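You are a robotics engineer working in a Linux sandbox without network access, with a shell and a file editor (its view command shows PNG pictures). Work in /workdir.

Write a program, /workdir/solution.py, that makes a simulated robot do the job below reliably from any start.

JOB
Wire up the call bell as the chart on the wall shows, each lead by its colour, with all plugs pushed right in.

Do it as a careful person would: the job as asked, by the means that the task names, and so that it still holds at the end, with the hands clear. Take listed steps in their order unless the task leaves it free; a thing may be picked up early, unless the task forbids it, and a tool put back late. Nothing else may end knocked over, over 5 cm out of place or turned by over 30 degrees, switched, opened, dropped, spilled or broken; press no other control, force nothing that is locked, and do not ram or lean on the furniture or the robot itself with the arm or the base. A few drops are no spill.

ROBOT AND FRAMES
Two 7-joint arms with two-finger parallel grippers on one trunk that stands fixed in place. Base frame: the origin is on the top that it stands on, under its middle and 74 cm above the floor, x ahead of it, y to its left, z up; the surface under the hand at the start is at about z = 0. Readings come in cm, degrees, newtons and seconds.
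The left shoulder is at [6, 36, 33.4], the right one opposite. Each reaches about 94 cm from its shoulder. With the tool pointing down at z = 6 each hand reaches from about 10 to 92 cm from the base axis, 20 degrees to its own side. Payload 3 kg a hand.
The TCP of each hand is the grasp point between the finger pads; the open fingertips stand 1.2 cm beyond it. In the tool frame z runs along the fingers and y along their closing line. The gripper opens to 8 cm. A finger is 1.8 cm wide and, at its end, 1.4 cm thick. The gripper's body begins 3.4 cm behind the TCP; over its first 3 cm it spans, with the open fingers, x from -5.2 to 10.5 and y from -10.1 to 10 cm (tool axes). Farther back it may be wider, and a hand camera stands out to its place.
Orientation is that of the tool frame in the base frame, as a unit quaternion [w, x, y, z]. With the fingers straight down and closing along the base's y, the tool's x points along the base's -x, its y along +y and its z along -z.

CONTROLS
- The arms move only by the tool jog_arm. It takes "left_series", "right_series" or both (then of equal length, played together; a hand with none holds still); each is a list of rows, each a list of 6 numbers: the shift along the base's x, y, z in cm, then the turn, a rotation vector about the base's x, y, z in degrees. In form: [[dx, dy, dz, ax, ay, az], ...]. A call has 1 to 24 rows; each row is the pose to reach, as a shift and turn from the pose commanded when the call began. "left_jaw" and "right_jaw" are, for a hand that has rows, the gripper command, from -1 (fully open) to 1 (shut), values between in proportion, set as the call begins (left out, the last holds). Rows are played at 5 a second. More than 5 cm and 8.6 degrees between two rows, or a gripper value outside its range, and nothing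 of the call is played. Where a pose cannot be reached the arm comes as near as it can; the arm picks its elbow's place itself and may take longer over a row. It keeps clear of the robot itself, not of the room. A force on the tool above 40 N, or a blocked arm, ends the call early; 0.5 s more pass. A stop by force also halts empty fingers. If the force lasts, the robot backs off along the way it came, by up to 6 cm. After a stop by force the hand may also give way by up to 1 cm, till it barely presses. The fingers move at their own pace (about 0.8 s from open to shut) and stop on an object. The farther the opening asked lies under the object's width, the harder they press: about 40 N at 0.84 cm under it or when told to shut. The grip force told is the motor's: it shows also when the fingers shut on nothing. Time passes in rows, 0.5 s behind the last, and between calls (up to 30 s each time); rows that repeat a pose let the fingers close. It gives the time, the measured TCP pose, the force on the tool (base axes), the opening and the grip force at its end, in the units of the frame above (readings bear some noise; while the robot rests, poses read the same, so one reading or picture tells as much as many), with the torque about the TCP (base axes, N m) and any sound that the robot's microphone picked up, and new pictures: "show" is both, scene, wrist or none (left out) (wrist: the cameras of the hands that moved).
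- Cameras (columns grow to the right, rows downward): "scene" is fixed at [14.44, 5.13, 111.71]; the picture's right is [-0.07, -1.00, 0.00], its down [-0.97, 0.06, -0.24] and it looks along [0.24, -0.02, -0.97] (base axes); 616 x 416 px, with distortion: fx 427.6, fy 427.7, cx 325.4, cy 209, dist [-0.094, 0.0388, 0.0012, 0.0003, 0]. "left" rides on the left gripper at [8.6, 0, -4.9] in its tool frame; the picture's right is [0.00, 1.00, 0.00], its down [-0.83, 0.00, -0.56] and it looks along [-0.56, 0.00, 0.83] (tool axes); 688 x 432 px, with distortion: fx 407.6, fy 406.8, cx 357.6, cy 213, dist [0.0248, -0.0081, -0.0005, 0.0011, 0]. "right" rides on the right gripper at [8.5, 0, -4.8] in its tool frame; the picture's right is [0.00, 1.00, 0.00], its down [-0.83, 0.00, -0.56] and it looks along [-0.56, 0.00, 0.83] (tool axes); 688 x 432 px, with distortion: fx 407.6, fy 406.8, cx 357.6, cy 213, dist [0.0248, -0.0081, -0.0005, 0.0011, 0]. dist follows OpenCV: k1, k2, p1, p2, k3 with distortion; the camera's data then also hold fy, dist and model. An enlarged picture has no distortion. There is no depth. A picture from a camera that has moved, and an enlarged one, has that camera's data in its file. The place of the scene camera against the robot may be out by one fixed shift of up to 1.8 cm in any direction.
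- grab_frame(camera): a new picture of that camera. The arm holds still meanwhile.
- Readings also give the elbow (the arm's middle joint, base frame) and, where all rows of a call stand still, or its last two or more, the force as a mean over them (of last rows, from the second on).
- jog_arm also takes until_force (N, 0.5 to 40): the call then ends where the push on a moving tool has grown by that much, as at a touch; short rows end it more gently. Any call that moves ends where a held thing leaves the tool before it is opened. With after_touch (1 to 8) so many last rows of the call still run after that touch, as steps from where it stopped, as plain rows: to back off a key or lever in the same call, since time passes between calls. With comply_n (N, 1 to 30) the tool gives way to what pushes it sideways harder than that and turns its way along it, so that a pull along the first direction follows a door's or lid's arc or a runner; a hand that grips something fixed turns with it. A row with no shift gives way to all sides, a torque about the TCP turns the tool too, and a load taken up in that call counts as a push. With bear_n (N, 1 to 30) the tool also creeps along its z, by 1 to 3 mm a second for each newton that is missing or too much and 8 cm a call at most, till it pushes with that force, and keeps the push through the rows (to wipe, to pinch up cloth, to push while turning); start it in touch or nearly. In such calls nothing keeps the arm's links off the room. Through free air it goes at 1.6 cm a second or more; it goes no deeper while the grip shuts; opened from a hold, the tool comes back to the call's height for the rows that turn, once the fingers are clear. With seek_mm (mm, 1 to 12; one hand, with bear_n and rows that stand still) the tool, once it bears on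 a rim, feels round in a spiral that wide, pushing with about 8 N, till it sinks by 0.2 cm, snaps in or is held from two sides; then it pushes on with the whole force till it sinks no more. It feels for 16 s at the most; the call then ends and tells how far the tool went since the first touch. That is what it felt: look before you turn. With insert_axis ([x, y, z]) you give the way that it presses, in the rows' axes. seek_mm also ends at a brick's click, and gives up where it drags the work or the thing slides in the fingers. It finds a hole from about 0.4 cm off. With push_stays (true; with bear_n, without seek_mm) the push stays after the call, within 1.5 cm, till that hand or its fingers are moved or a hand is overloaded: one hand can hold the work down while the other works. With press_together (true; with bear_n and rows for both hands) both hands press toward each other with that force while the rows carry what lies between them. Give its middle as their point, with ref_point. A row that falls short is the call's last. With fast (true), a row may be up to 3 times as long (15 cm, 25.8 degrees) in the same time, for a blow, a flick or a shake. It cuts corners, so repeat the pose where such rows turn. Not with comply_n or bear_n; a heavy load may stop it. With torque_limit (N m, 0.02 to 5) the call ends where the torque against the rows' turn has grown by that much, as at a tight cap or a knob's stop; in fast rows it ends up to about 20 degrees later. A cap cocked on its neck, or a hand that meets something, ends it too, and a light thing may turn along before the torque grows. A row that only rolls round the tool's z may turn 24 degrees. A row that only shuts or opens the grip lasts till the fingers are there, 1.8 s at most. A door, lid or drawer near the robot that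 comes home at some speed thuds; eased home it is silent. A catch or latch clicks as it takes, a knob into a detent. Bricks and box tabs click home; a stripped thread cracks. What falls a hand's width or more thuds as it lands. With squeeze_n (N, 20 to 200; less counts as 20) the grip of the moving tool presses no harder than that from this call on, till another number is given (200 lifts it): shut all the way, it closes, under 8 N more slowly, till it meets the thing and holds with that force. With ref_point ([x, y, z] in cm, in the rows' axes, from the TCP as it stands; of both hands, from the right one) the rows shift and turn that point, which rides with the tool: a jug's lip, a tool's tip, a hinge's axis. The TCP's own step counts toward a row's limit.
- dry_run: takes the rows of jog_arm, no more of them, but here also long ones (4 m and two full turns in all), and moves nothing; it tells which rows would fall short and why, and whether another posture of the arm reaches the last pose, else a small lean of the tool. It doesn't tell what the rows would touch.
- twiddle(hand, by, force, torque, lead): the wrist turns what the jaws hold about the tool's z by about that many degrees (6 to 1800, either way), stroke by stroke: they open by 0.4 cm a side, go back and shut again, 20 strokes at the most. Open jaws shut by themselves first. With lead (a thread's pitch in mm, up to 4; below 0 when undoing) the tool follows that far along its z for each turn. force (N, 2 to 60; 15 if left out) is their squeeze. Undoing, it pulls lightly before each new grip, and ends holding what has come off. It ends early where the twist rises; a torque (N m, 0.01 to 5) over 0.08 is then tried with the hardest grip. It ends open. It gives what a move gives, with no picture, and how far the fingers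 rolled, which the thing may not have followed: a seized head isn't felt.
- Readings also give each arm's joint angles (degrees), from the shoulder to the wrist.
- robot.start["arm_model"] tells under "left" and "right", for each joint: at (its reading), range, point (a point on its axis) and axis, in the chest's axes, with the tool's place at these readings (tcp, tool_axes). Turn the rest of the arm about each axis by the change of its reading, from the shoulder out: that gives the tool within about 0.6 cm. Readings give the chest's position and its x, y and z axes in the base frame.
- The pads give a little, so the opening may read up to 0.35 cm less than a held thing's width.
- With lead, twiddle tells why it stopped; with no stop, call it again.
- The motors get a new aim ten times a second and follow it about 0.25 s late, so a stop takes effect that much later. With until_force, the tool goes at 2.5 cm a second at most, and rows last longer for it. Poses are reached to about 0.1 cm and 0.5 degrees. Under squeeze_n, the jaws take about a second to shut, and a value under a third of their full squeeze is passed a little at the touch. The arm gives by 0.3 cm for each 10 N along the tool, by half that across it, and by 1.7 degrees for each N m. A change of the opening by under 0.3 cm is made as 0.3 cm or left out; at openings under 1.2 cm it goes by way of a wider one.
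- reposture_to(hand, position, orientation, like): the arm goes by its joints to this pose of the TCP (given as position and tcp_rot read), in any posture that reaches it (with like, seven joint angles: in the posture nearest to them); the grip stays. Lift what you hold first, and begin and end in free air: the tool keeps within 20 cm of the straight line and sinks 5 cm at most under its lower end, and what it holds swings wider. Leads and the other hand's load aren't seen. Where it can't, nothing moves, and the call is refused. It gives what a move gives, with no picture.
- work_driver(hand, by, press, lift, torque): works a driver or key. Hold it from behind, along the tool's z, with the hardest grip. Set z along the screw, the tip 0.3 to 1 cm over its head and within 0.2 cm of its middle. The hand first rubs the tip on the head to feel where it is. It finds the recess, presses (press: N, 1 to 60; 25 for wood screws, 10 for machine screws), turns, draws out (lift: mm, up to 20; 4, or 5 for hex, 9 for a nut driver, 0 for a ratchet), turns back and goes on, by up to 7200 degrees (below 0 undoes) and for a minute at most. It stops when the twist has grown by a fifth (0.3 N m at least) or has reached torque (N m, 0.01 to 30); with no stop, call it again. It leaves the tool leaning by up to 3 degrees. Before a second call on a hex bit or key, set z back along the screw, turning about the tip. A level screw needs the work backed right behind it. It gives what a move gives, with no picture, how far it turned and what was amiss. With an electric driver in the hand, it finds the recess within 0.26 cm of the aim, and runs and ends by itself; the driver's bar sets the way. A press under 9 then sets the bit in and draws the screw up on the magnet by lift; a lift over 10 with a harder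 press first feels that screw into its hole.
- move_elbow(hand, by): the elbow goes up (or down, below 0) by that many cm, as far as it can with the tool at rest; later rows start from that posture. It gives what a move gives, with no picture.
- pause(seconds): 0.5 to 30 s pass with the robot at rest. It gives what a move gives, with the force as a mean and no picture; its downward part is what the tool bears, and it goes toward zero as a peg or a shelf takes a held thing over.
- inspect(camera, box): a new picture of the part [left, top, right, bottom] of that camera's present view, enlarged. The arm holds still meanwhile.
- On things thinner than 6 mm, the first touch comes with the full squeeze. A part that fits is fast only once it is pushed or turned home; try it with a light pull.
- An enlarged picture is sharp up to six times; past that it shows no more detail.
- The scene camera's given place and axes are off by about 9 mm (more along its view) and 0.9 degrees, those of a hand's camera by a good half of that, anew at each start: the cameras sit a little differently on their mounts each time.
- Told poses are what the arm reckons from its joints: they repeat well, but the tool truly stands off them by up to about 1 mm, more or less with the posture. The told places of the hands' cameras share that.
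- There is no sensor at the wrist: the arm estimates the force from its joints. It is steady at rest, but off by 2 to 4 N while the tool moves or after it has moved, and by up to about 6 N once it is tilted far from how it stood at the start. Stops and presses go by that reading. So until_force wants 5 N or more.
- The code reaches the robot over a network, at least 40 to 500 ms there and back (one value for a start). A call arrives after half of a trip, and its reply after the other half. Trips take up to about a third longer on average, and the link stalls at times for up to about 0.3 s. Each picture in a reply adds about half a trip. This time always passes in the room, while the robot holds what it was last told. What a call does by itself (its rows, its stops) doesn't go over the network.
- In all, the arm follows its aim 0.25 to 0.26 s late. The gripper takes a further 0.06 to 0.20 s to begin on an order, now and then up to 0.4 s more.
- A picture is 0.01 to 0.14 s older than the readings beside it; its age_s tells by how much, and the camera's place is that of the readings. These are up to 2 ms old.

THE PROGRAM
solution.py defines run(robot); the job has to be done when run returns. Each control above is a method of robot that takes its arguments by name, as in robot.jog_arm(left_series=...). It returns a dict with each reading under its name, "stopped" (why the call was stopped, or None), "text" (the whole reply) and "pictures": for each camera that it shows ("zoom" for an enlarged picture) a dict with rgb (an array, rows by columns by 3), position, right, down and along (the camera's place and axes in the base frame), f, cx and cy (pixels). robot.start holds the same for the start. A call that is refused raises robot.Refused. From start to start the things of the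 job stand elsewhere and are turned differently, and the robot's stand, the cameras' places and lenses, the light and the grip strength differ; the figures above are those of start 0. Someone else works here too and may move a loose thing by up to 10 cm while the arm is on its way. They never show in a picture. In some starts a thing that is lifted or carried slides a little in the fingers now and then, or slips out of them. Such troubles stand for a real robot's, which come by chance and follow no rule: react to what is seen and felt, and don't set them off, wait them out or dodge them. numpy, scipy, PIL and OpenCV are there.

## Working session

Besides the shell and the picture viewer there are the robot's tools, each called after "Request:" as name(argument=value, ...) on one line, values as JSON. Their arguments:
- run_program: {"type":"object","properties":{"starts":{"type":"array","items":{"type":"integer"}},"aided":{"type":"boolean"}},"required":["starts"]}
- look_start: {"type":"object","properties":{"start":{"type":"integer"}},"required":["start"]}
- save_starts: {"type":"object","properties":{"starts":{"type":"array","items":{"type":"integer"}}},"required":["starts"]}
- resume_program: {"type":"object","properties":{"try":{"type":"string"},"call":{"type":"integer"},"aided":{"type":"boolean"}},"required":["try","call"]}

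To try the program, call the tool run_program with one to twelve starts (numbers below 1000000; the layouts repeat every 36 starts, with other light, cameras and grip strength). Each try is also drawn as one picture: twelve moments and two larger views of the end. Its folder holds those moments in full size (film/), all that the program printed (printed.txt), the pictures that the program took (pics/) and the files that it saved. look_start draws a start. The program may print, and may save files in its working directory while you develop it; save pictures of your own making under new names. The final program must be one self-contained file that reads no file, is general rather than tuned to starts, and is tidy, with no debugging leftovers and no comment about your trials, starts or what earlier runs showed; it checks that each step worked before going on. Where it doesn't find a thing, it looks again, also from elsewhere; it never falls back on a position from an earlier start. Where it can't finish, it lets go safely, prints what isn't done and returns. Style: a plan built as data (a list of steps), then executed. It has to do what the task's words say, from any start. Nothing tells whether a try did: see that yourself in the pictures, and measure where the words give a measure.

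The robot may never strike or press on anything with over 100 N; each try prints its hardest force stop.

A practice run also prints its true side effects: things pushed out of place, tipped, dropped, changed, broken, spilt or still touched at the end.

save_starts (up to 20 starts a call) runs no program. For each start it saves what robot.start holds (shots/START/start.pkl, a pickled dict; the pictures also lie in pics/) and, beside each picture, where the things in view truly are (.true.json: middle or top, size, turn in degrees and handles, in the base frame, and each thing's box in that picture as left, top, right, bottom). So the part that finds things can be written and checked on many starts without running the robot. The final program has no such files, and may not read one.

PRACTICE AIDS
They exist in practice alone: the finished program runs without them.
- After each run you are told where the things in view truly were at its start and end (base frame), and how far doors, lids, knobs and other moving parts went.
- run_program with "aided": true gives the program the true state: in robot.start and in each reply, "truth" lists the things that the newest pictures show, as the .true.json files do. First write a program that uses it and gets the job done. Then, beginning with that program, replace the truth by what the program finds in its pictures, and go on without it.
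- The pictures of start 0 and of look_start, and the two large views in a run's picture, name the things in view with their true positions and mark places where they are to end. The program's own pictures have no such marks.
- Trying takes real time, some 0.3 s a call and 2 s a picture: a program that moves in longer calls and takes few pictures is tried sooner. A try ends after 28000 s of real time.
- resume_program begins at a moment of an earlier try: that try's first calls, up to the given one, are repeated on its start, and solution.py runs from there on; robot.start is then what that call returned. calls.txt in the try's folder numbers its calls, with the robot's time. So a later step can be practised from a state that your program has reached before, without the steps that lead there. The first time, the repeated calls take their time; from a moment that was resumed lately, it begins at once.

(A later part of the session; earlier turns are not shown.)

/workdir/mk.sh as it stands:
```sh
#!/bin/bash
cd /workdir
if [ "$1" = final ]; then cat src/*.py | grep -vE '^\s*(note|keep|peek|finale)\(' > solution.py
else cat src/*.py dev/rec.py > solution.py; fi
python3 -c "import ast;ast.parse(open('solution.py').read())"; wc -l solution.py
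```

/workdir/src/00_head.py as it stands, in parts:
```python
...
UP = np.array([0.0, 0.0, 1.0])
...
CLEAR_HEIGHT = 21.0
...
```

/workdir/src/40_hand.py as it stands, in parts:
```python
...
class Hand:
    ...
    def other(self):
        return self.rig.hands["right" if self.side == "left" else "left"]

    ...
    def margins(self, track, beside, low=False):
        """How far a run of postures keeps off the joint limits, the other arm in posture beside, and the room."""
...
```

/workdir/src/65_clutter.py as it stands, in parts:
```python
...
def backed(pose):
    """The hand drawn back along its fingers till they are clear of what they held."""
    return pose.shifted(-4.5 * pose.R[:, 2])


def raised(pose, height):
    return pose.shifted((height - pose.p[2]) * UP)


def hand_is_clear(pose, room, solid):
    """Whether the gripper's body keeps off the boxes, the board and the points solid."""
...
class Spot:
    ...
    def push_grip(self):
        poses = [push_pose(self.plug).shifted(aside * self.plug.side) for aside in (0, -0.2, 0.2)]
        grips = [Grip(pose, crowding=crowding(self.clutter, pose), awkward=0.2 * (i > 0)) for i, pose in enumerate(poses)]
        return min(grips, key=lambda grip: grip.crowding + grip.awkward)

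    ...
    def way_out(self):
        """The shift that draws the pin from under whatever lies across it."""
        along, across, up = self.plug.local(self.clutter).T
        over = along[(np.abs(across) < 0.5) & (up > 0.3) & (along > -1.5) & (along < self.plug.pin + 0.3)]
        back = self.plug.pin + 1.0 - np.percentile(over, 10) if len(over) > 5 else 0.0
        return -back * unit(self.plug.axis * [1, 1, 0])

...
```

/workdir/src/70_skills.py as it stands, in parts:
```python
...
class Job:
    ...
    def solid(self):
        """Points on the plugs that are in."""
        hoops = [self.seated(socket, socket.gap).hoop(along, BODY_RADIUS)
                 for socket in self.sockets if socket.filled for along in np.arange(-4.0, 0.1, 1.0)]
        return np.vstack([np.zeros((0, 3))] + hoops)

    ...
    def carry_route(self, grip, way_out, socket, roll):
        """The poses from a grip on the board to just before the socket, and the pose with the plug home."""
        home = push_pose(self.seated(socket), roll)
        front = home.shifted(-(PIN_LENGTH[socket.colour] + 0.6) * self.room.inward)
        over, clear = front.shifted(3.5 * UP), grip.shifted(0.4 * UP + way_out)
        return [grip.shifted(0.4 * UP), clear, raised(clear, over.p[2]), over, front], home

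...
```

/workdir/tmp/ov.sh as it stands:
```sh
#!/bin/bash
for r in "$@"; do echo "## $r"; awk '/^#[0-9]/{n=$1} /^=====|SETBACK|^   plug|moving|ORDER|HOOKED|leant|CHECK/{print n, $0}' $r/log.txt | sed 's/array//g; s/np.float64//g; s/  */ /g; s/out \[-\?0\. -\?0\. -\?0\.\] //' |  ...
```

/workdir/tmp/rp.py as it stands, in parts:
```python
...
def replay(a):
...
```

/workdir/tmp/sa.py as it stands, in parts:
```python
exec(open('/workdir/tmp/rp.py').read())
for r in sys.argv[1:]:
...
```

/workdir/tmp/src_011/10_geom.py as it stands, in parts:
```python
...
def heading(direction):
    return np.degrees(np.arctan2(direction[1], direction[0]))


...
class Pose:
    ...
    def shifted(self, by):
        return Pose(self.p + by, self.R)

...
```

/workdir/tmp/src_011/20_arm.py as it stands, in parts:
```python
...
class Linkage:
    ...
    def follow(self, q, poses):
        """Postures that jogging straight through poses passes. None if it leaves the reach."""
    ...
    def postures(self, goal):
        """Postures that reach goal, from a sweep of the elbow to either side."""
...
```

```bash
cd /workdir; for r in 012_start1 012_start8 013_start0 013_start4 013_start6 013_start14 013_start19; do tmp/ov.sh runs/$r | grep -vE "CHECK|=====" | sed 's/cable 13//; s/ 1\.[0-9]\]/]/g'; done
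```

```text
## runs/012_start1
#44 ORDER ('yellow', 'red', 'green', 'blue', 'black')
#53 plug yellow [43.7 0.6] 13 to 1 push 0.0 ('right', -0.0)  [(([45.2, -6. ,]), 2, (0.0))]
#80 plug yellow [46.4 -6.3] 19 to -25 push 0.0 ('left', 0.0)  []
#106 plug red [37.9 -9.7] -1 to -12 push 43.5 ('left', 0.0)  [(([33.8, 2.5,]), 53, (0.5))]
#106 moving lever 0 crowd 0.0 awk 1.5 [37.9 -9.7] -> [42.4 -9.7] -1 trouble 0.0
#125 plug red [42.3 -9.6] 0 to -12 push 0.0 ('left', 0.0)  []
#149 plug red [34. 3.9] 58 to 14 push 0.0 ('left', 8.0)  []
#176 plug green [44.8 8.3] 12 to 5 push 6.1 ('right', -0.0)  [(([43.4, 14.9,]), 10, (55.3))]
#176 moving lever 0 crowd 0.0 awk 1.0 [44.8 8.3] -> [44.8 5.] -1 trouble 0.0
#195 plug green [44.7 5.1] -1 to 5 push 0.0 ('right', -0.0)  [(([43.4, 14.9,]), 10, (55.7))]
#195 moving lever 2 crowd 0.0 awk 2.0 [43.4 14.9] -> [39. 14.7] 5 trouble 0.0
#213 plug green [44.8 5.1] -1 to 5 push 0.0 ('right', -0.0)  [(([39.2, 15.2,]), 26, (0.0))]
#238 plug green [39.9 16.8] 34 to -7 push 0.5 ('right', 0.0)  []
#264 plug blue [ 44.4 -20.6] -2 to -21 push 47.9 ('left', 0.0)  [(([ 44.1, -27.3,]), -1, (5.9))]
#264 moving lever 0 crowd 0.0 awk 3.1 [ 44.4 -20.6] -> [ 44.4 -14.2] 11 trouble 0.0
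#286 plug blue [ 44.2 -27.3] -2 to -21 push 0.0 ('left', 0.0)  [(([ 44.2, -14.2,]), 1, (0.0))]
#311 plug blue [ 44.2 -14.1] 11 to 10 push 0.0 ('left', -0.0)  []
#337 plug black [47.5 26.1] -5 to 31 push 0.0 ('right', -0.0)  [(([47. , 19.3,]), -1, (0.0))]
#360 plug black [47. 19.1] -10 to 20 push 0.0 ('right', -0.0)  []
## runs/012_start8
#43 ORDER ('red', 'yellow', 'green', 'blue', 'black')
#52 plug red [39.5 -4.5] -8 to -12 push 0.0 ('left', 0.0)  [(([40.4, 2.3,]), 31, (0.0))]
#78 plug red [41.1 3.4] 36 to 14 push 0.0 ('right', -0.0)  []
#105 plug yellow [41.2 -8.1] 4 to 1 push 51.0 ('left', -0.0) out [-5.3 -0.4 0. ]  [(([ 41.8, -14.8,]), -28, (1.6))]
#105 moving lever 2 crowd 0.0 awk 2.0 [41.2 -8.1] -> [36.7 -9.7] -1 trouble 0.0
#123 plug yellow [36.7 -9.5] 1 to 1 push 0.0 ('left', -0.0) cable 11 [(([ 41.8, -14.8,]), -28, (6.9))]
#146 plug yellow [ 42.1 -15.5] -34 to -25 push 12.4 ('left', 0.0)  []
#146 moving lever 0 crowd 0.6 awk 0.3 [ 42.1 -15.5] -> [ 38.9 -17.2] -43 trouble 0.0
#165 plug yellow [ 38.8 -17.2] -49 to -25 push 0.0 ('left', 0.0)  []
#192 plug green [40.8 7.5] -5 to 5 push 70.8 ('right', -0.0)  [(([41.4, 14.3,]), 17, (22.5))]
#192 moving lever 0 crowd 0.0 awk 1.9 [40.8 7.5] -> [42.2 2.9] -11 trouble 0.0
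#211 plug green [42.2 2.9] -12 to 5 push 0.0 ('right', -0.0)  [(([41.4, 14.3,]), 17, (19.5))]
#211 moving lever 0 crowd 0.0 awk 1.4 [41.4 14.3] -> [38.4 16.] 1 trouble 0.0
#230 plug green [42.2 2.9] -12 to 5 push 0.0 ('right', -0.0)  []
#253 plug green [39.2 17.9] 37 to -7 push 0.0 ('right', 0.0)  []
#280 plug blue [ 37.3 -20.5] 0 to -21 push 0.0 ('left', 0.0) out [-2.9 -0. 0. ]  [(([ 37.4, -27.3,]), -25, (0.0))]
#303 plug blue [ 39.5 -33.4 0.8] -53 to 10 push 0.0 None  []
#303 moving lever 2 crowd 0.0 awk 2.4 [ 39.5 -33.4 0.8] -> [ 38.3 -28.6] -35 trouble 0.0
#321 plug blue [ 38.3 -30.1] -48 to 10 push 0.0 ('left', -0.0)  []
#346 plug black [39.6 29.1] -1 to 31 push 0.0 ('right', -0.0)  [(([39.5, 22.3,]), -22, (0.0))]
#369 plug black [40.6 20.1] -32 to 20 push 0.0 ('right', -0.0)  []
## runs/013_start0
#55 plug red [45.1 -4.7] 0 to -12 push 0.0 ('left', 0.0)  [(([45. , 2.1,]), 13, (0.0))]
#79 plug red [45.2 2.5] 19 to 14 push 0.0 ('right', -0.0)  []
#103 plug yellow [ 39.8 -16.] -3 to -25 push 0.0 ('left', 0.0)  [(([40.2, -9.2,]), 35, (22.1))]
#103 moving lever 1 crowd 0.0 awk 2.3 [40.2 -9.2] -> [ 38.6 -12.3] -7 trouble 0.0
#121 plug yellow [ 39.8 -16.] -3 to -25 push 14.9 ('left', 0.0)  [(([ 38.6, -12.1,]), 35, (1.2))]
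#121 moving lever 0 crowd 0.0 awk 1.9 [ 39.8 -16.] -> [36.8 -6.5] 17 trouble 0.0
#140 plug yellow [36.6 -5.9] 26 to 1 push 0.0 ('left', -0.0) out [-3.4 -1.7 -0. ]  [(([ 38.6, -12.1,]), -33, (13.2))]
#140 moving lever 0 crowd 0.2 awk 0.8 [ 38.6 -12.1] -> [ 35.6 -13.6] -6 trouble 0.0
#159 plug yellow [33.7 -6.7] 30 to 1 push 0.0 ('left', -0.0)  [(([ 35.7, -13.7,]), -46, (0.3))]
#182 plug yellow [ 36.7 -13.4] -84 to -25 push 9.0 ('left', 0.0) cable 11 []
#182 moving lever 0 crowd 0.0 awk 1.9 [ 36.7 -13.4] -> [ 34. -14.8] -73 trouble 0.0
#201 plug yellow [ 33.8 -14.7] -91 to -25 push 0.0 ('left', 0.0) out [ 0. 0. -0.] cable 12 []
#227 plug green [40.9 7.9] -25 to 5 push 103.4 ('right', -0.0)  [(([43.7, 14.1,]), 9, (42.0))]
#227 moving lever 2 crowd 0.0 awk 2.1 [40.9 7.9] -> [36.5 11.4] -4 trouble 0.0
#245 plug green [36.6 11.] -6 to 5 push 0.0 ('right', -0.0) cable 11 [(([43.7, 14. ,]), 8, (45.6))]
#245 moving lever 2 crowd 0.0 awk 2.1 [43.7 14.] -> [39.4 17.6] -4 trouble 0.0
#263 plug green [36.8 10.7] -15 to 5 push 0.0 ('right', -0.0) out [-1.5 0.4 0. ]  [(([39.4, 17.3,]), 30, (0.0))]
#286 plug green [42. 19.] 4 to -7 push 0.0 ('right', 0.0) cable 11 []
#311 plug blue [ 39.3 -19.5] -6 to -21 push 0.4 ('left', 0.0) out [-3.2 0.3 0. ]  [(([ 38.7, -26.2,]), -18, (0.0))]
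#336 plug blue [ 40.5 -29.3] -27 to 10 push 0.0 ('left', -0.0)  []
#364 plug black [36.6 4.7] 35 to 20 push 94.1 ('right', -0.0) out [-2.4 -1.7 0. ]  []
#364 moving lever 3 crowd 0.0 awk 2.3 [36.6 4.7] -> [33.8 7.4] 20 trouble 0.0
#385 plug black [34.5 3.2 1. ] -14 to 20 push 2.8 ('right', -0.0) out [-1.8 0.5 0. ]  []
#408 plug black [29.4 28.5] 80 to 31 push 0.0 ('right', -0.0)  []
## runs/013_start4
#56 plug yellow [36.8 -3.7] -5 to 6 push 10.5 ('right', -0.0)  [(([ 36.3, -10.6,]), -48, (0.0))]
#56 moving lever 0 crowd 0.0 awk 0.2 [36.8 -3.7] -> [39.8 -5.2] -5 trouble 0.0
#79 plug yellow [ 36.3 -10.6] -9 to -20 push 0.0 ('left', 0.0) cable 12 [(([39.7, -5.2,]), 35, (2.3))]
#105 plug yellow [41.6 -2.6] 13 to 6 push 0.0 ('right', -0.0)  []
#132 plug red [39.7 8.5] 63 to 19 push 8.0 ('right', -0.0)  [(([35. , 8.1,]), -43, (0.0))]
#132 moving lever 0 crowd 0.0 awk 1.3 [39.7 8.5] -> [45. -3.2] 4 trouble 0.0
#155 plug red [47.4 -1.] 20 to -7 push 42.4 ('left', 0.0)  []
#155 moving lever 7 crowd 6.5 awk 6.3 [47.4 -1.] -> [38.5 -2.9] 5 trouble 0.0
#173 plug red [45.7 -0.6] 25 to -7 push 53.1 ('left', 0.0)  [(([34.9, 7.9,]), 44, (0.0))]
#173 moving lever 7 crowd 1.2 awk 3.8 [45.7 -0.6] -> [39.8 0.6] 13 trouble 0.0
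#182 HOOKED 2.4 0
#193 plug red [43.4 2.4] 36 to -7 push 74.5 ('left', 0.0) out [-3.7 -2.7 0. ] cable 10 [(([34.7, 7.3,]), 44, (0.4))]
#193 moving lever 3 crowd 0.5 awk 3.2 [43.4 2.4] -> [40.6 3.5] 17 trouble 0.0
#211 plug red [40.9 5.1] 25 to -7 push 0.8 ('left', 0.0) cable 10 [(([34.2, 8.1,]), 49, (0.0))]
#236 plug red [34.1 8.1] 74 to 19 push 0.0 ('right', -0.0)  []
#259 plug black [41.5 29.7] 21 to 36 push 0.0 ('right', -0.0)  [(([43.8, 23.3,]), -15, (0.5))]
#282 plug black [45. 21.8] -21 to 25 push 0.0 ('right', -0.0)  []
#305 plug green [38.4 11.5] 1 to 10 push 33.8 ('right', -0.0) out [-5.5 -0.1 0. ]  [(([38.3, 18.3,]), 26, (0.0))]
#305 moving lever 2 crowd 0.0 awk 2.0 [38.4 11.5] -> [33.9 13.1] 3 trouble 0.0
#323 plug green [33.9 13.] 1 to 10 push 0.0 ('right', -0.0) cable 11 [(([38.3, 18.2,]), 26, (2.5))]
#348 plug green [40. 21.1] 35 to -2 push 19.9 ('right', 0.0)  []
#348 moving lever 3 crowd 0.1 awk 2.5 [40. 21.1] -> [36.9 19.6] 37 trouble 0.0
#366 plug green [37. 20.8] 48 to -2 push 0.1 ('right', 0.0)  []
#393 plug blue [ 33.7 -14.7] -2 to -16 push 0.0 ('left', 0.0)  [(([ 32.7, -21.2,]), -40, (0.0))]
#413 SETBACK Setback('the plug did not snap in') 
#439 plug blue [ 34.5 -28.8 0.8] -63 to 15 push 0.0 ('left', -0.0)  []
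#444 SETBACK Setback('something lies under the fingers') 
#455 plug blue [ 34.5 -28.8 0.8] -63 to 15 push 0.0 ('left', -0.0)  []
#455 moving lever 0 crowd 0.0 awk 0.7 [ 34.5 -28.8 0.8] -> [ 36.5 -23.9] -39 trouble 0.0
#474 plug blue [ 36.5 -24.7] -49 to 15 push 0.0 ('left', -0.0)  []
## runs/013_start6
#56 plug yellow [43.8 -7.4] -4 to 0 push 0.0 ('right', -0.0)  [(([ 43.2, -14.3,]), -21, (0.0))]
#82 plug yellow [ 43.1 -14.4] -2 to -26 push 0.0 ('left', 0.0)  []
#107 plug red [34.4 -4.8] 14 to -12 push 0.0 ('left', 0.0)  [(([32.7, 1.8,]), 56, (0.0))]
#107 moving lever 0 crowd 0.0 awk 0.2 [32.7 1.8] -> [35.8 1.5] 6 trouble 0.0
#130 plug red [34.4 -4.8] 15 to -12 push 0.0 ('left', 0.0)  [(([35.7, 1.4,]), 45, (0.0))]
#154 plug red [36.1 2.9] 50 to 14 push 0.0 ('left', 8.0)  []
#183 plug green [44.9 7.3] 3 to 5 push 0.7 ('right', -0.0)  [(([44.5, 14.1,]), 5, (80.9))]
#183 moving lever 2 crowd 0.0 awk 3.2 [44.5 14.1] -> [41.5 17.2] 8 trouble 0.0
#201 plug green [44.9 7.3] 3 to 5 push 0.1 ('right', -0.0)  [(([41.6, 17. ,]), 21, (0.0))]
#224 plug green [41.8 17.6] 24 to -8 push 0.2 ('right', 0.0)  []
#249 plug blue [ 32.1 -18.7] 4 to -21 push 0.0 ('left', 0.0)  [(([ 31.7, -11.7,]), 52, (1.1))]
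#249 moving lever 0 crowd 0.0 awk 0.8 [ 31.7 -11.7] -> [ 43.7 -14.9] -4 trouble 0.0
#268 plug blue [ 35.8 -22.8] -20 to -21 push 0.0 ('left', 0.0)  [(([ 43.7, -15. ,]), 2, (0.0))]
#293 plug blue [ 44.6 -13.6] 0 to 9 push 8.8 ('left', -0.0)  []
#293 moving lever 7 crowd 0.0 awk 3.5 [ 44.6 -13.6] -> [ 44.6 -16.8] -5 trouble 0.0
#311 plug blue [ 44.3 -13.3] 18 to 9 push 0.0 ('left', -0.0) out [-1.6 -0.5 0. ]  []
#336 plug black [32.9 24.1] 25 to 30 push 0.0 ('right', -0.0)  [(([33. , 17.5,]), -55, (0.0))]
#336 moving lever 0 crowd 0.0 awk 0.3 [33. 17.5] -> [39.2 17.1] 12 trouble 0.0
#355 plug black [32.9 24.2] 22 to 30 push 0.0 ('right', -0.0) cable 12 [(([39.2, 17. ,]), -33, (0.0))]
#378 plug black [40.1 15.5] -34 to 19 push 0.0 ('right', -0.0)  []
## runs/013_start14
#55 plug red [42.4 -4.4] 6 to -12 push 0.0 ('left', 0.0)  [(([41.5, 2.3,]), 26, (0.0))]
#79 plug red [41.9 3.1] 31 to 14 push 0.0 ('right', -0.0)  []
#104 plug green [42.9 6.9] 5 to 5 push 13.3 ('right', -0.0)  [(([42.2, 13.6,]), 12, (65.3))]
#104 moving lever 0 crowd 0.0 awk 0.2 [42.9 6.9] -> [42.9 3.6] -4 trouble 0.0
#123 plug green [43. 3.7] -4 to 5 push 0.0 ('right', -0.0)  [(([42.3, 13.6,]), 12, (69.6))]
#123 moving lever 2 crowd 0.0 awk 2.0 [42.3 13.6] -> [40.8 16.7] 8 trouble 0.0
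#141 plug green [43. 3.7] -4 to 5 push 0.0 ('right', -0.0)  [(([40.7, 16.6,]), 23, (0.0))]
#164 plug green [40.9 17.2] 25 to -7 push 0.0 ('right', 0.0)  []
#188 plug blue [ 43.6 -18.4] -10 to -21 push 0.0 ('left', 0.0)  [(([ 44.8, -11.7,]), 4, (82.4))]
#188 moving lever 3 crowd 0.0 awk 2.4 [ 44.8 -11.7] -> [ 40.3 -11.6] -3 trouble 0.2
#206 plug blue [ 43.6 -18.4] -6 to -21 push 0.0 ('left', 0.0)  [(([ 40.2, -10.7,]), 23, (0.0))]
#229 plug blue [40. -9.1] 35 to 10 push 0.0 ('left', -0.0) out [-3. -2.1 0. ]  []
#252 plug yellow [ 28.2 -17.6] -39 to -25 push 3.9 ('left', 0.0) cable 12 [(([ 30.2, -12.8,]), 64, (0.0))]
#252 moving lever 0 crowd 0.0 awk 0.4 [ 28.2 -17.6] -> [ 31.5 -20.2] -22 trouble 0.0
#271 plug yellow [ 31.4 -20.2] -23 to -25 push 0.0 ('left', 0.0) cable 12 [(([ 31.3, -12.7,]), 60, (0.0))]
#271 moving lever 0 crowd 0.0 awk 0.4 [ 31.3 -12.7] -> [ 36. -16.9] -24 trouble 0.0
#290 plug yellow [ 31.4 -20.2] -23 to -25 push 4.2 ('left', 0.0) cable 12 [(([ 35.8, -16.9,]), 36, (0.0))]
#315 plug yellow [ 39.2 -13.3] 40 to 1 push 0.0 None out [-3.6 -3. 0. ]  []
#315 moving lever 0 crowd 0.0 awk 1.6 [ 39.2 -13.3] -> [ 36.2 -16.3] 38 trouble 0.0
#321 SETBACK Setback('the left arm has no room for its next move') 
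#333 plug yellow [ 39.1 -13.3] 40 to 1 push 0.0 None out [-3.5 -2.9 0. ]  []
#333 moving lever 0 crowd 0.0 awk 1.1 [ 39.1 -13.3] -> [ 36.2 -16.3] 38 trouble 0.0
#352 plug yellow [ 35.9 -15.1] 55 to 1 push 0.0 None  []
#352 moving lever 0 crowd 0.0 awk 0.6 [ 35.9 -15.1] -> [ 39.3 -15.5] 33 trouble 0.0
#371 plug yellow [ 38.6 -14.9] 41 to 1 push 0.0 None  []
#371 moving lever 0 crowd 0.0 awk 0.4 [ 38.6 -14.9] -> [ 37.3 -18.1] 33 trouble 0.0
#390 plug yellow [ 37.1 -17.2] 45 to 1 push 0.0 None out [-0.6 -0.6 -0. ]  []
#390 moving lever 0 crowd 0.0 awk 0.4 [ 37.1 -17.2] -> [ 37.4 -20.5] 30 trouble 0.0
#409 plug yellow [ 37.3 -19.] 45 to 1 push 0.0 None  []
#409 moving lever 0 crowd 0.0 awk 0.4 [ 37.3 -19.] -> [ 40.6 -18.] 26 trouble 0.0
#428 plug yellow [ 40.5 -17.4] 33 to 1 push 0.0 ('left', -0.0) out [-2.7 -1.8 -0. ]  []
#453 plug black [30.9 26.] 15 to 31 push 0.0 ('right', -0.0)  [(([32.7, 19.6,]), -52, (0.0))]
#453 moving lever 0 crowd 0.0 awk 0.2 [32.7 19.6] -> [38.8 19.3] 6 trouble 0.0
#472 plug black [31. 26.2] 11 to 31 push 0.0 ('right', -0.0) cable 11 [(([38.6, 19.6,]), -30, (0.0))]
#495 plug black [39.6 17.7] -36 to 20 push 0.0 ('right', -0.0)  []
## runs/013_start19
#57 plug red [42. 0.6] -11 to -7 push 0.0 ('left', 0.0)  [(([43.3, 7.3,]), 20, (0.0))]
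#82 plug red [43.4 7.9] 24 to 19 push 0.0 ('right', -0.0)  []
#109 plug blue [ 40.1 -19.6] -14 to -16 push 0.0 ('left', 0.0)  [(([ 41.7, -13. ,]), 3, (0.0))]
#137 plug blue [ 43.4 -10.9] -2 to 15 push 0.0 ('right', -0.0)  []
#164 plug yellow [30.8 -3.1] 16 to 6 push 0.0 ('left', -0.0) cable 12 [(([31.4, -8.5,]), -63, (0.0))]
#187 plug yellow [ 33.7 -11.8] -63 to -20 push 0.0 ('left', 0.0)  []
#207 SETBACK Setback('the plug did not snap in') 
#235 plug black [42.7 32.4] 22 to 36 push 0.0 ('right', -0.0)  [(([45.2, 26.1,]), -4, (0.0))]
#258 plug black [46.5 25.5] 18 to 25 push 0.0 None  []
#258 moving lever 2 crowd 0.0 awk 2.0 [46.5 25.5] -> [43.5 25.] -2 trouble 0.0
#276 plug black [43.6 24.7] -3 to 25 push 0.0 ('right', -0.0)  []
#299 plug green [32.6 14.1] -3 to 10 push 0.0 ('right', -0.0)  []
#322 plug green [35.4 28.2] 14 to -2 push 5.9 ('right', 0.0)  []
#322 moving lever 0 crowd 0.0 awk 2.5 [35.4 28.2] -> [38.3 31.6] 30 trouble 0.0
#341 plug green [38.1 31.7] 46 to -2 push 7.4 ('right', 0.0)  []
#341 moving lever 0 crowd 0.0 awk 2.0 [38.1 31.7] -> [41.3 31.6] 37 trouble 0.0
#360 plug green [41.2 31.6] 40 to -2 push 4.4 ('right', 0.0)  []
```

```bash
cd /workdir; for r in 013_start21 013_start23 013_start25 013_start28 013_start29; do tmp/ov.sh runs/$r | grep -vE "CHECK|=====" | sed 's/cable 13//; s/ 1\.[0-9]\]/]/g'; done
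```

```text
## runs/013_start21
#56 plug red [44.7 -5.5] 0 to -12 push 0.0 ('left', 0.0)  [(([45.1, 1.3,]), 11, (0.0))]
#80 plug red [46.2 2.] 8 to 14 push 0.0 ('right', -0.0)  []
#105 plug blue [ 37.6 -24.7] -7 to -21 push 0.0 ('left', 0.0)  [(([ 38.5, -18. ,]), 15, (0.0))]
#128 plug blue [ 42.6 -13.6] 18 to 9 push 0.0 ('left', -0.0)  []
#151 plug yellow [38.4 2.1] 13 to 0 push 13.5 ('right', -0.0) out [-2.7 -0.6 0. ]  [(([39. , -3.1,]), -14, (210.4))]
#151 moving lever 4 crowd 0.0 awk 2.6 [38.4 2.1] -> [33.9 1.9] 5 trouble 0.0
#171 plug yellow [34. 1.7] 3 to 0 push 0.0 ('right', -0.0) cable 11 [(([39.4, -2.8,]), -12, (215.8))]
#171 moving lever 0 crowd 0.0 awk 3.0 [39.4 -2.8] -> [33.5 -9.4] -5 trouble 0.0
#183 HOOKED 2.4 0
#185 HOOKED 8.0 0
#187 HOOKED 4.0 35
#189 HOOKED 4.0 -35
#191 HOOKED 2.4 -70
#192 SETBACK Setback('the left hand is caught in a cable') 
#194 HOOKED 2.4 0
#196 HOOKED 8.0 0
#198 HOOKED 4.0 35
#209 plug yellow [34. 3.6] 18 to 0 push 0.0 ('right', -0.0)  [(([35.1, -7.7,]), -37, (0.0))]
#239 plug yellow [35.1 -7.7] 2 to -26 push 0.0 ('left', 0.0) out [-3.2 -0.1 0. ]  []
#266 plug green [36.6 6.3] -10 to 5 push 0.0 ('right', -0.0) cable 12 [(([40.9, 12.8,]), 16, (7.1))]
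#291 plug green [42.8 14.1] -7 to -8 push 0.0 ('right', 0.0) out [-1.2 0.1 -0. ]  []
#317 plug black [34.6 17.9] 36 to 19 push 0.0 ('right', -0.0)  [(([39.6, 7.7,]), -29, (89.3))]
#317 moving lever 8 crowd 0.0 awk 3.9 [39.6 7.7] -> [36.9 8.6] 22 trouble 0.0
#338 plug black [34.9 17.7] 22 to 19 push 0.0 ('right', -0.0)  []
#367 plug black [36. 0.9] -27 to 30 push 35.5 ('right', -0.0) out [-2.1 1.1 0. ]  []
#367 moving lever 1 crowd 0.0 awk 2.6 [36. 0.9] -> [34.4 5.3] -36 trouble 0.0
#385 plug black [32.9 3.5] -65 to 30 push 0.0 None  []
#385 moving lever 0 crowd 0.2 awk 0.7 [32.9 3.5] -> [38. 6.9] -38 trouble 0.0
#404 plug black [38. 6.7] -44 to 30 push 0.0 ('right', -0.0)  []
#408 SETBACK Setback('the right arm has no room for its next move') 
#419 plug black [38. 6.6] -44 to 30 push 0.0 ('right', -0.0)  []
#423 SETBACK Setback('the right arm has no room for its next move') 
#434 plug black [38. 6.6] -45 to 30 push 0.0 ('right', -0.0)  []
#434 moving lever 0 crowd 0.0 awk 0.4 [38. 6.6] -> [38.2 9.9] -32 trouble 0.0
#453 plug black [38.3 9.4] -41 to 30 push 0.0 ('right', -0.0)  []
## runs/013_start23
#56 plug red [43.8 10.1] 10 to 14 push 0.0 ('right', -0.0)  [(([45. , 3.4,]), -7, (0.0))]
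#83 plug red [45.5 3.] -13 to -12 push 0.0 ('left', 0.0)  []
#103 SETBACK Setback('the plug did not snap in') 
#128 plug blue [ 42.3 -24.6] -2 to -21 push 0.0 ('left', 0.0)  [(([ 42.5, -17.8,]), 0, (0.0))]
#151 plug blue [ 44.3 -16.4] -2 to 10 push 0.0 ('left', -0.0)  []
#174 plug yellow [34.6 -7.3] 12 to 1 push 0.0 ('left', -0.0) out [-1.8 -0.4 0. ]  [(([ 36.1, -13.8,]), -47, (0.2))]
#197 plug yellow [ 37.1 -15.8] -50 to -25 push 0.6 ('left', 0.0)  []
#220 plug green [34. 0.7] -7 to -7 push 0.0 ('left', 0.0) out [-3. 0.4 -0. ]  [(([34.9, 7.4,]), 51, (4.2))]
#245 plug green [35.7 9.2] 55 to 5 push 14.2 ('right', -0.0)  []
#245 moving lever 2 crowd 0.0 awk 2.5 [35.7 9.2] -> [32.6 7.7] 59 trouble 0.0
#263 plug green [32.4 8.] 67 to 5 push 0.0 None  []
#263 moving lever 0 crowd 0.0 awk 0.8 [32.4 8.] -> [34. 11.] 62 trouble 0.0
#282 plug green [33.9 11.] 66 to 5 push 0.0 ('right', -0.0)  []
#305 plug black [45.4 29.3] -11 to 31 push 0.0 ('right', -0.0)  [(([44.2, 22.6,]), -3, (0.0))]
#328 plug black [44.1 22.5] -11 to 20 push 0.0 ('right', -0.0)  []
## runs/013_start25
#56 plug red [35.3 0.9] -2 to -7 push 0.0 ('left', 0.0)  [(([35.6, 7.5,]), 49, (0.0))]
#81 plug red [36.4 9.4] 50 to 19 push 0.0 ('right', -0.0)  []
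#104 plug green [45.1 16.2] 3 to 10 push 48.1 ('right', -0.0)  [(([44.4, 22.9,]), 13, (0.5))]
#104 moving lever 5 crowd 0.0 awk 2.9 [45.1 16.2] -> [36.1 16.1] 1 trouble 0.0
#122 plug green [36.7 15.6] 6 to 10 push 0.0 ('right', -0.0) cable 10 [(([44.3, 22.9,]), 13, (1.5))]
#145 plug green [44.5 23.3] 20 to -2 push 1.1 ('right', 0.0)  []
#170 plug blue [ 36.8 -15.3] 9 to -16 push 0.0 ('left', 0.0)  [(([ 37.8, -22. ,]), -24, (0.0))]
#193 plug blue [ 41. -28.7 0.7] -47 to 14 push 0.0 ('left', -0.0)  []
#198 SETBACK Setback('something lies under the fingers') 
#209 plug blue [ 41. -28.7 0.7] -47 to 14 push 0.0 ('left', -0.0)  []
#214 SETBACK Setback('something lies under the fingers') 
#225 plug blue [ 41. -28.7 0.7] -47 to 14 push 0.0 ('left', -0.0)  []
#225 moving lever 0 crowd 0.0 awk 0.5 [ 41. -28.7 0.7] -> [ 41.4 -23.8] -25 trouble 0.0
#230 SETBACK Setback('something lies under the fingers') 
#241 plug yellow [33.6 -2.9] 3 to 5 push 0.0 ('right', -0.0)  [(([33.9, -9.7,]), -56, (47.2))]
#241 moving lever 2 crowd 0.0 awk 4.1 [33.9 -9.7] -> [39.9 -6.5] 7 trouble 0.0
#261 plug yellow [34.3 -2.7] -12 to 5 push 0.0 ('right', -0.0) cable 11 [(([39.2, -8.7,]), -34, (4.7))]
#286 plug yellow [39.5 -9.6] -40 to -20 push 14.1 ('left', 0.0)  []
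#286 moving lever 4 crowd 0.0 awk 2.8 [39.5 -9.6] -> [36.5 -6.6] -41 trouble 0.0
#304 plug yellow [36.1 -7.3] -53 to -20 push 7.8 ('left', 0.0)  []
#304 moving lever 0 crowd 0.1 awk 1.8 [36.1 -7.3] -> [34.8 -4.2] -45 trouble 0.0
#323 plug yellow [34.6 -4.8] -57 to -20 push 0.0 ('right', -8.0)  []
#348 plug black [33.9 30.4] 24 to 36 push 0.0 ('right', -0.0)  [(([35.9, 24.2,]), -41, (0.0))]
#348 moving lever 0 crowd 0.0 awk 0.3 [35.9 24.2] -> [39.1 23.8] 10 trouble 0.0
#367 plug black [34. 30.4] 20 to 36 push 0.0 ('right', -0.0) cable 12 [(([39. , 23.8,]), -30, (0.0))]
#390 plug black [40.3 21.8] -35 to 24 push 0.0 ('right', -0.0)  []
#436 plug blue [ 41.8 -28.6 0.8] -50 to 14 push 0.0 None  []
#436 moving lever 3 crowd 0.0 awk 2.6 [ 41.8 -28.6 0.8] -> [ 39.1 -23.9] -36 trouble 0.0
#454 plug blue [ 39.5 -25.2] -44 to 14 push 0.0 ('left', -0.0)  []
## runs/013_start28
#55 plug red [43.1 -3.8] -19 to -12 push 0.0 ('left', 0.0)  [(([45.3, 2.7,]), 14, (0.0))]
#80 plug red [46.9 4.2] 5 to 14 push 0.0 ('right', -0.0)  []
#104 plug blue [ 44.4 -19.5] -2 to -21 push 0.0 ('left', 0.0)  [(([ 44.6, -12.6,]), 3, (46.7))]
#104 moving lever 1 crowd 0.5 awk 3.5 [ 44.6 -12.6] -> [ 43.1 -15.8] -7 trouble 0.0
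#122 plug blue [ 44.4 -19.4] -2 to -21 push 0.0 ('left', 0.0)  [(([ 43.2, -15.6,]), 2, (0.0))]
#142 SETBACK Setback('the plug did not snap in') 
#151 plug blue [ 44.7 -18.5] 23 to -21 push 0.0 ('left', 0.0)  [(([ 47. , -14.6,]), -10, (19.1))]
#151 moving lever 4 crowd 0.0 awk 2.6 [ 47. -14.6] -> [ 42.5 -14.7] 3 trouble 0.0
#169 plug blue [ 44.6 -18.7] 16 to -21 push 0.0 ('left', 0.0)  [(([ 42.4, -14.4,]), 7, (0.0))]
#189 SETBACK Setback('the plug did not snap in') 
#198 plug blue [ 44.5 -18.2] 27 to -21 push 0.0 ('left', 0.0)  [(([ 44.9, -12.9,]), 1, (12.1))]
#198 moving lever 0 crowd 0.2 awk 0.3 [ 44.5 -18.2] -> [ 44.7 -21.8] 5 trouble 0.0
#217 plug blue [ 44.9 -21.6] 15 to -21 push 0.0 ('left', 0.0)  [(([ 44.9, -12.9,]), 0, (10.0))]
#217 moving lever 0 crowd 0.0 awk 2.1 [ 44.9 -12.9] -> [ 38.9 -13.2] 6 trouble 0.7
#236 plug blue [ 44.9 -21.6] 12 to -21 push 0.0 ('left', 0.0)  [(([ 39.1, -13. ,]), 22, (5.5))]
#256 SETBACK Setback('the plug did not snap in') 
#265 plug yellow [ 34. -19.9 1. ] 0 to -25 push 8.8 ('left', 0.0) cable 11 [(([34.3, -8.3,]), 57, (0.0))]
#265 moving lever 0 crowd 0.0 awk 0.2 [ 34. -19.9 1. ] -> [ 37. -18.3] 3 trouble 0.0
#284 plug yellow [ 37.1 -18.2] 3 to -25 push 0.3 ('left', 0.0)  [(([34.3, -8.4,]), 57, (29.8))]
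#284 moving lever 0 crowd 0.0 awk 0.2 [34.3 -8.4] -> [43.2 -0.6] 20 trouble 0.0
#303 plug yellow [43.2 -0.6 1. ] 20 to 1 push 0.0 ('right', -0.0)  []
#329 plug yellow [ 36.7 -20.2] -54 to -25 push 0.0 ('left', 0.0)  []
#356 plug green [38.7 5.] 4 to 5 push 24.1 ('right', -0.0)  [(([33. , 13. ,]), 44, (3.7))]
#356 moving lever 0 crowd 0.4 awk 1.1 [38.7 5.] -> [41.7 3.4] -1 trouble 0.0
#378 plug green [41.7 3.5] 0 to 5 push 2.3 ('right', -0.0)  [(([34. , 14.3,]), 41, (0.0))]
#401 plug green [34.4 16.5] 55 to -7 push 0.0 ('right', 0.0)  []
#424 plug black [32.7 24.8] -1 to 31 push 0.0 ('right', -0.0)  [(([32.6, 18.1,]), -54, (0.0))]
#424 moving lever 0 crowd 0.0 awk 0.2 [32.6 18.1] -> [38.6 18.1] 0 trouble 0.0
#443 plug black [33. 25.] -6 to 31 push 0.0 None cable 11 [(([38.6, 18.3,]), -32, (0.0))]
#443 moving lever 0 crowd 0.0 awk 0.2 [33. 25.] -> [36. 25.1] -2 trouble 0.0
#462 plug black [35.9 25.2] 1 to 31 push 0.0 ('right', -0.0)  [(([38.6, 18.3,]), -32, (0.0))]
#482 SETBACK Setback('the plug did not snap in') 
#491 plug black [34.4 25.4] -1 to 31 push 0.0 ('right', -0.0) cable 11 [(([38.3, 18. ,]), -34, (0.0))]
#511 SETBACK Setback('the plug did not snap in') 
#520 plug black [33.1 25.8] -1 to 31 push 0.0 None cable 11 [(([37.5, 18.1,]), -37, (0.0))]
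#520 moving lever 0 crowd 0.0 awk 0.2 [33.1 25.8] -> [36.1 25.8] -1 trouble 0.0
#539 plug black [36.1 26.] 1 to 31 push 0.0 ('right', -0.0)  [(([37.5, 18.1,]), -37, (0.0))]
#559 SETBACK Setback('the plug did not snap in') 
#588 plug blue [40.6 -9.9] 41 to 10 push 1.4 ('left', -0.0) out [-1.9 -1.6 -0. ]  []
#588 moving lever 0 crowd 0.0 awk 1.0 [40.6 -9.9] -> [ 44. -13.6] 13 trouble 0.0
#607 plug blue [ 43.9 -13.4] 17 to 10 push 1.2 ('left', -0.0) out [-1.3 -0.4 -0. ]  []
#632 plug black [34.5 26.1] -2 to 31 push 0.0 ('right', -0.0) cable 12 [(([37.5, 17.6,]), -37, (0.0))]
#632 moving lever 0 crowd 0.0 awk 0.2 [34.5 26.1] -> [37.5 26.1] -1 trouble 0.0
#651 plug black [37.5 26.2] 0 to 31 push 0.0 ('right', -0.0)  [(([37.5, 17.7,]), -37, (0.0))]
#671 SETBACK Setback('the plug did not snap in') 
#671 SETBACK Blocked('it is taking too long') 
#691 SETBACK Blocked('it is taking too long') 
## runs/013_start29
#58 plug green [42.6 17.] -18 to 10 push 0.0 ('right', -0.0)  [(([44.7, 23.5,]), 13, (3.4))]
#81 plug green [46.1 24.2] -5 to -2 push 0.0 ('right', 0.0)  []
#104 plug red [32.2 9.7] -17 to 19 push 12.6 ('right', -0.0) out [-4.3 1.3 0. ]  [(([33. , 6.8,]), -53, (149.5))]
#104 moving lever 9 crowd 1.7 awk 4.1 [32.2 9.7] -> [32.3 14.7] 2 trouble 0.0
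#122 plug red [31.9 10.4 0.8] -20 to 19 push 0.5 ('right', -0.0) out [-1.7 0.7 -0. ]  [(([32.9, 6.7,]), -53, (84.1))]
#122 moving lever 0 crowd 1.3 awk 1.5 [32.9 6.7] -> [38.8 -4.4] -21 trouble 0.0
#143 plug red [39. -4.1] -19 to -7 push 51.4 ('left', 0.0)  []
#143 moving lever 0 crowd 0.1 awk 2.8 [39. -4.1] -> [37.6 -6.9] -14 trouble 0.0
#162 plug red [37.4 -6.8] -16 to -7 push 3.1 ('left', 0.0)  []
#187 plug red [32.8 14.] 56 to 19 push 0.0 ('right', -0.0)  []
#214 plug blue [ 42.9 -17.3] -3 to -16 push 0.0 ('left', 0.0)  [(([ 40.5, -22.8,]), -14, (0.0))]
#237 plug blue [ 41.8 -24.8] -23 to 15 push 0.0 ('left', -0.0)  []
#262 plug yellow [ 30.3 -11.1] 20 to -20 push 0.0 ('left', 0.0) cable 10 [(([30.8, -3.5,]), 69, (0.0))]
#262 moving lever 0 crowd 0.0 awk 0.2 [30.8 -3.5] -> [ 38.4 -10.2] -4 trouble 0.0
#285 plug yellow [ 33.6 -13.2] 6 to -20 push 0.0 ('left', 0.0) cable 12 [(([ 38.1, -10.2,]), 31, (10.8))]
#285 moving lever 0 crowd 0.0 awk 1.9 [ 38.1 -10.2] -> [36.6 -6.9] 3 trouble 0.0
#304 plug yellow [ 33.6 -13.2] 5 to -20 push 0.0 ('left', 0.0) cable 12 [(([36.6, -6.9,]), 42, (0.0))]
#329 plug yellow [37.1 -5.7] 41 to 6 push 0.0 ('left', -0.0) out [-1. -0.8 -0. ]  []
#333 SETBACK Setback('the left arm has no room for its next move') 
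#344 plug yellow [37.1 -5.7] 41 to 6 push 0.0 ('left', -0.0) out [-0.9 -0.8 -0. ]  []
#370 plug black [39.4 0.4] -43 to 25 push 66.9 ('right', -0.0) out [-2.4 2.2 0. ]  []
#370 moving lever 5 crowd 0.0 awk 3.0 [39.4 0.4] -> [33.8 5.7] -8 trouble 0.0
#391 plug black [35.9 25.2] 33 to 25 push 0.0 ('right', -0.0)  []
#414 plug black [33.9 6.2] -2 to 36 push 0.0 ('right', -0.0)  []
#432 SETBACK Setback('the right arm has no room for its next move') 
```

```bash
cd /workdir; cat tmp/ld.py; cat > tmp/why.py <<'EOF'
exec(open('/workdir/tmp/rp.py').read())
np.set_printoptions(precision=0,suppress=True,linewidth=200)
def why(job,spot):
    g=spot.push_grip().pose
    for hand in job.hands:
      for roll in (0,8*hand.sign):
        route,home=job.carry_route(g,spot.way_out(),spot.socket,roll)
        path=[backed(g).shifted(6*UP),backed(g),g]+route[:3]
        cl=[hand_is_clear(p,job.room,job.solid()) for p in path]; cb=[hand_is_clear(p,job.room,np.zeros((0,3))) for p in path]
        path+=route[3:]+[home]; path+=[backed(path[-1]),raised(backed(path[-1]),CLEAR_HEIGHT)]
        best=None
        for q in hand.arm.postures(path[0]):
            tr=hand.arm.follow(q,path[1:])
            if tr:
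                m=hand.margins(tr,hand.other.rest,True)
                if best is None or m.min()>best[0].min(): best=(m,q,tr)
        if roll==0: print('  clear',all(cl),'boxes only',all(cb))
        if best is None: print('  ',hand.side,roll,'none'); continue
        m,q,tr=best; tr=np.array(tr); sl=np.minimum(tr-hand.arm.range[:,0],hand.arm.range[:,1]-tr)
        print('  ',hand.side,roll,m,'q',q,'tight joint',sl.min(0).argmin()+1,'at',sl.min(1).argmin(),'/',len(tr))
if __name__=='__main__':
  for a in sys.argv[1:]:
    job,spots,views=replay(a); s=spots[0]; print(a,np.round(s.plug.shoulder),round(heading(s.plug.axis)),'to',round(s.socket.place[1])); why(job,s)
  print(job.hands[0].arm.range.T)
EOF
./mk.sh >/dev/null; python3 tmp/why.py 013_start14:315 013_start14:352 013_start14:371 013_start14:390 013_start14:409 013_start5:558 013_start21:385 013_start23:263 013_start28:443 012_start8:303 013_start19:258 013_start25:436
```

```text
import sys,glob,pickle,json,os,time
exec(''.join(open(f).read() for f in sorted(glob.glob('/workdir/src/*.py'))))
def loadv(f,mount=None):
    d=pickle.load(open(f,'rb')); d['rgb']=cv2.imdecode(d['png'],1)
    v=View(d,d['mount'] if mount is None else mount); v.side=d['side']; v.state=d['state']; v.file=f; return v
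def save(f,rgb): cv2.imwrite(f,np.clip(rgb,0,255).astype(np.uint8)[...,::-1])
np.set_printoptions(precision=2,suppress=True,linewidth=200)
def truth(n):
    out=[]
    for c in ('scene','left','right'):
        for t in json.load(open(f'/workdir/shots/{n%36}/pics/000_{c}.true.json'))['things']:
            if 'plug' in t['name'] and not any(np.allclose(t['centre'],o[3]) for o in out):
                a=np.array([np.cos(np.radians(t['yaw']+90)),np.sin(np.radians(t['yaw']+90)),0]); L=t['size'][2]
                out.append((t['name'].split()[0],np.array(t['centre'])+a*(4-L/2),a,t['centre']))
    return out
def roomof(f):
    d=pickle.load(open(f,'rb')); return Room(d['room'][0],d['room'][1],0)
def vtruth(v):
    out=[]
    for t in v.state.get('truth',[]):
        if 'plug' in t['name']:
            a=turn('z',t['yaw']+90)[:,0]; out.append((t['name'].split()[0],np.array(t['centre'])+a*(4-t['size'][2]/2),a,t['tilt']))
    return out
def err(p,T):
    c,s,a,tilt=min(T,key=lambda t:np.linalg.norm(t[1]-p.shoulder)+100*(t[0]!=p.colour)); d=p.shoulder-s
    return np.array([d@a,d@np.cross(UP,a),d[2],(heading(p.axis)-heading(a)+180)%360-180,np.degrees(p.axis[2]),tilt-90])
013_start14:315 [ 39. -13.   1.] 40 to 1
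  clear True boxes only True
   left 0 [ -0.  38.  53.  57. 202.  80.  42.   8.] q [ 94.  33. -31. 111.  -9.  47. 113.] tight joint 7 at 8 / 32
   left 8 [ -0.  38.  55.  57. 202.  80.  49.   8.] q [ 94.  33. -31. 111.  -9.  47. 113.] tight joint 7 at 8 / 32
  clear True boxes only True
   right 0 [-25. 150.  67. 312.  72.  59.  46.  60.] q [-74. -12.  93. 171. -52. -24.  35.] tight joint 6 at 8 / 32
   right -8 [-25. 141.  71. 294.  72.  59.  53.  44.] q [-74. -12.  93. 171. -52. -24.  35.] tight joint 6 at 8 / 32
013_start14:352 [ 36. -15.   1.] 55 to 1
  clear True boxes only True
   left 0 [ -0.  13.  71.  57. 175.  81.  47. -16.] q [107.  44. -45. 102.  11.  58. 116.] tight joint 7 at 3 / 32
   left 8 [ -0.  13.  71.  57. 175.  81.  53. -16.] q [107.  44. -45. 102.  11.  58. 116.] tight joint 7 at 3 / 32
  clear True boxes only True
   right 0 [-33. 116.  67. 218.  -3.  66.  46.  86.] q [116. -31. -77. 174.  64. -24. -87.] tight joint 6 at 31 / 32
   right -8 [-41. 103.  61. 200.  -3.  66.  36.  81.] q [116. -31. -77. 174.  64. -24. -87.] tight joint 6 at 31 / 32
013_start14:371 [ 39. -15.   2.] 41 to 1
  clear True boxes only True
   left 0 [ -2.  33.  52.  57. 195.  78.  42.   8.] q [ 96.  37. -31. 106. -10.  52. 117.] tight joint 7 at 3 / 30
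   left 8 [ -2.  33.  55.  57. 195.  78.  49.   8.] q [ 96.  37. -31. 106. -10.  52. 117.] tight joint 7 at 3 / 30
  clear True boxes only True
   right 0 none
   right -8 none
013_start14:390 [ 37. -17.   1.] 45 to 1
  clear True boxes only True
   left 0 [ -1.  20.  56.  57. 181.  81.  43.   3.] q [ 96.  39. -31. 101.  -3.  54. 116.] tight joint 7 at 3 / 31
   left 8 [ -1.  20.  57.  57. 181.  81.  49.   3.] q [ 96.  39. -31. 101.  -3.  54. 116.] tight joint 7 at 3 / 31
  clear True boxes only True
   right 0 none
   right -8 none
013_start14:409 [ 37. -19.   1.] 45 to 1
  clear True boxes only True
   left 0 [ -1.  11.  57.  57. 168.  81.  43.   2.] q [ 96.  42. -32.  96.  -1.  57. 116.] tight joint 7 at 3 / 32
   left 8 [ -1.  11.  59.  57. 168.  81.  49.   2.] q [ 96.  42. -32.  96.  -1.  57. 116.] tight joint 7 at 3 / 32
  clear True boxes only True
   right 0 none
   right -8 none
013_start5:558 [ 37. -15.   1.] 92 to 0
  clear False boxes only True
   left 0 [-55.  79.  31. -34. 180.  99.  27. 136.] q [  18.   74.   74.   80.  -69.  102. -174.] tight joint 7 at 37 / 38
   left 8 [-57.  79.  33. -19. 180. 104.  27. 137.] q [  18.   74.   74.   80.  -69.  102. -174.] tight joint 7 at 37 / 38
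  clear False boxes only True
   right 0 [  6. 111.  83. 250.  46.  84.  56.  -1.] q [  76.   -9.  -50.  165.   55.   19. -119.] tight joint 4 at 0 / 38
   right -8 [-16.  90.  23. 199.  21.  94.  39.  50.] q [ -32.  -10.   60.  162.   71.   31. -129.] tight joint 6 at 37 / 38
013_start21:385 [33.  3.  1.] -65 to 30
  clear True boxes only True
   left 0 none
   left 8 none
  clear True boxes only True
   right 0 [ -2.  41.  70. 130.  72.  76.  47. -24.] q [126.  42. -61. 122.  18.  56. 118.] tight joint 7 at 0 / 33
   right -8 [ -2.  35.  70. 112.  72.  76.  52. -24.] q [126.  42. -61. 122.  18.  56. 118.] tight joint 7 at 0 / 33
013_start23:263 [32.  8.  1.] 67 to 5
  clear True boxes only True
   left 0 [ -0. 113.  75.  57. 292.  78.  49.   6.] q [139.  30. -76. 146.  15.  43. 116.] tight joint 7 at 0 / 34
   left 8 [ -0. 113.  76.  57. 292.  78.  55.   6.] q [139.  30. -76. 146.  15.  43. 116.] tight joint 7 at 0 / 34
  clear True boxes only True
   right 0 none
   right -8 none
013_start28:443 [33. 25.  1.] -6 to 31
  clear True boxes only True
   left 0 none
   left 8 none
  clear True boxes only True
   right 0 [ 20.  -3.  59. 139.  72.  72.  44.  -0.] q [ 97.  36. -25. 107. -15.  38.  94.] tight joint 7 at 3 / 28
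   right -8 [ 20.  -3.  61. 120.  72.  72.  50.  -0.] q [ 97.  36. -25. 107. -15.  38.  94.] tight joint 7 at 3 / 28
012_start8:303 [ 40. -33.   1.] -53 to 10
  clear False boxes only True
   left 0 [ 18.  28. 114.  58. 163.  65.  67.  20.] q [ 87.  43. -23. 100.  24.  21.  -1.] tight joint 6 at 29 / 39
   left 8 [ 23.  63.  48.  54. 192.  61.  34.  75.] q [ 58.  40.   7. 100. -24.  21.  31.] tight joint 4 at 27 / 39
  clear False boxes only True
   right 0 [ -2. 101.  92. 233.  71.  64.  57.   9.] q [-46. -29.  86. 173.  39.  13.  53.] tight joint 4 at 0 / 39
   right -8 [ -8. 101.  58. 248.  71.  84.  49.  55.] q [-34. -18.  51. 174. -33.  12. 102.] tight joint 7 at 5 / 39
013_start19:258 [46. 25.  1.] 18 to 25
  clear False boxes only True
   left 0 [  2. 184.  97.  87. 350.  59.  60.  77.] q [-63. -18.  99. 169.  26.  -6.  31.] tight joint 4 at 0 / 25
   left 8 [  4. 189. 113.  87. 357.  59.  74.  43.] q [-65. -18. 105. 167.  44.  -5.  16.] tight joint 4 at 0 / 25
  clear False boxes only True
   right 0 [ 44.  66.  60. 204.  42.  61.  33.  41.] q [ 78.  38. -20. 105. -14.  22.  58.] tight joint 7 at 16 / 25
   right -8 [ 41.  57.  61. 185.  42.  61.  33.  37.] q [ 78.  38. -20. 105. -14.  22.  58.] tight joint 2 at 17 / 25
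013_start25:436 [ 42. -29.   1.] -50 to 14
  clear False boxes only True
   left 0 [ 13.  57. 102.  87. 162.  64.  54.  42.] q [ 79.  37. -17. 109.  15.  15.   4.] tight joint 6 at 29 / 39
   left 8 [ 19.  88.  47.  48. 189.  61.  25.  77.] q [ 55.  35.   6. 108. -25.  16.  32.] tight joint 4 at 27 / 39
  clear False boxes only True
   right 0 [  3.  89.  83. 244.  42.  65.  52.   9.] q [-49. -28.  90. 168.  28.  14.  63.] tight joint 4 at 0 / 39
   right -8 [  3.  84.  60. 247.  42.  80.  49.  44.] q [-42. -16.  68. 168. -27.  14. 101.] tight joint 7 at 5 / 39
[[-164.  -99. -164.    6. -164.  -33. -209.]
 [ 164.   99.  164.  174.  164.  179.  119.]]
```

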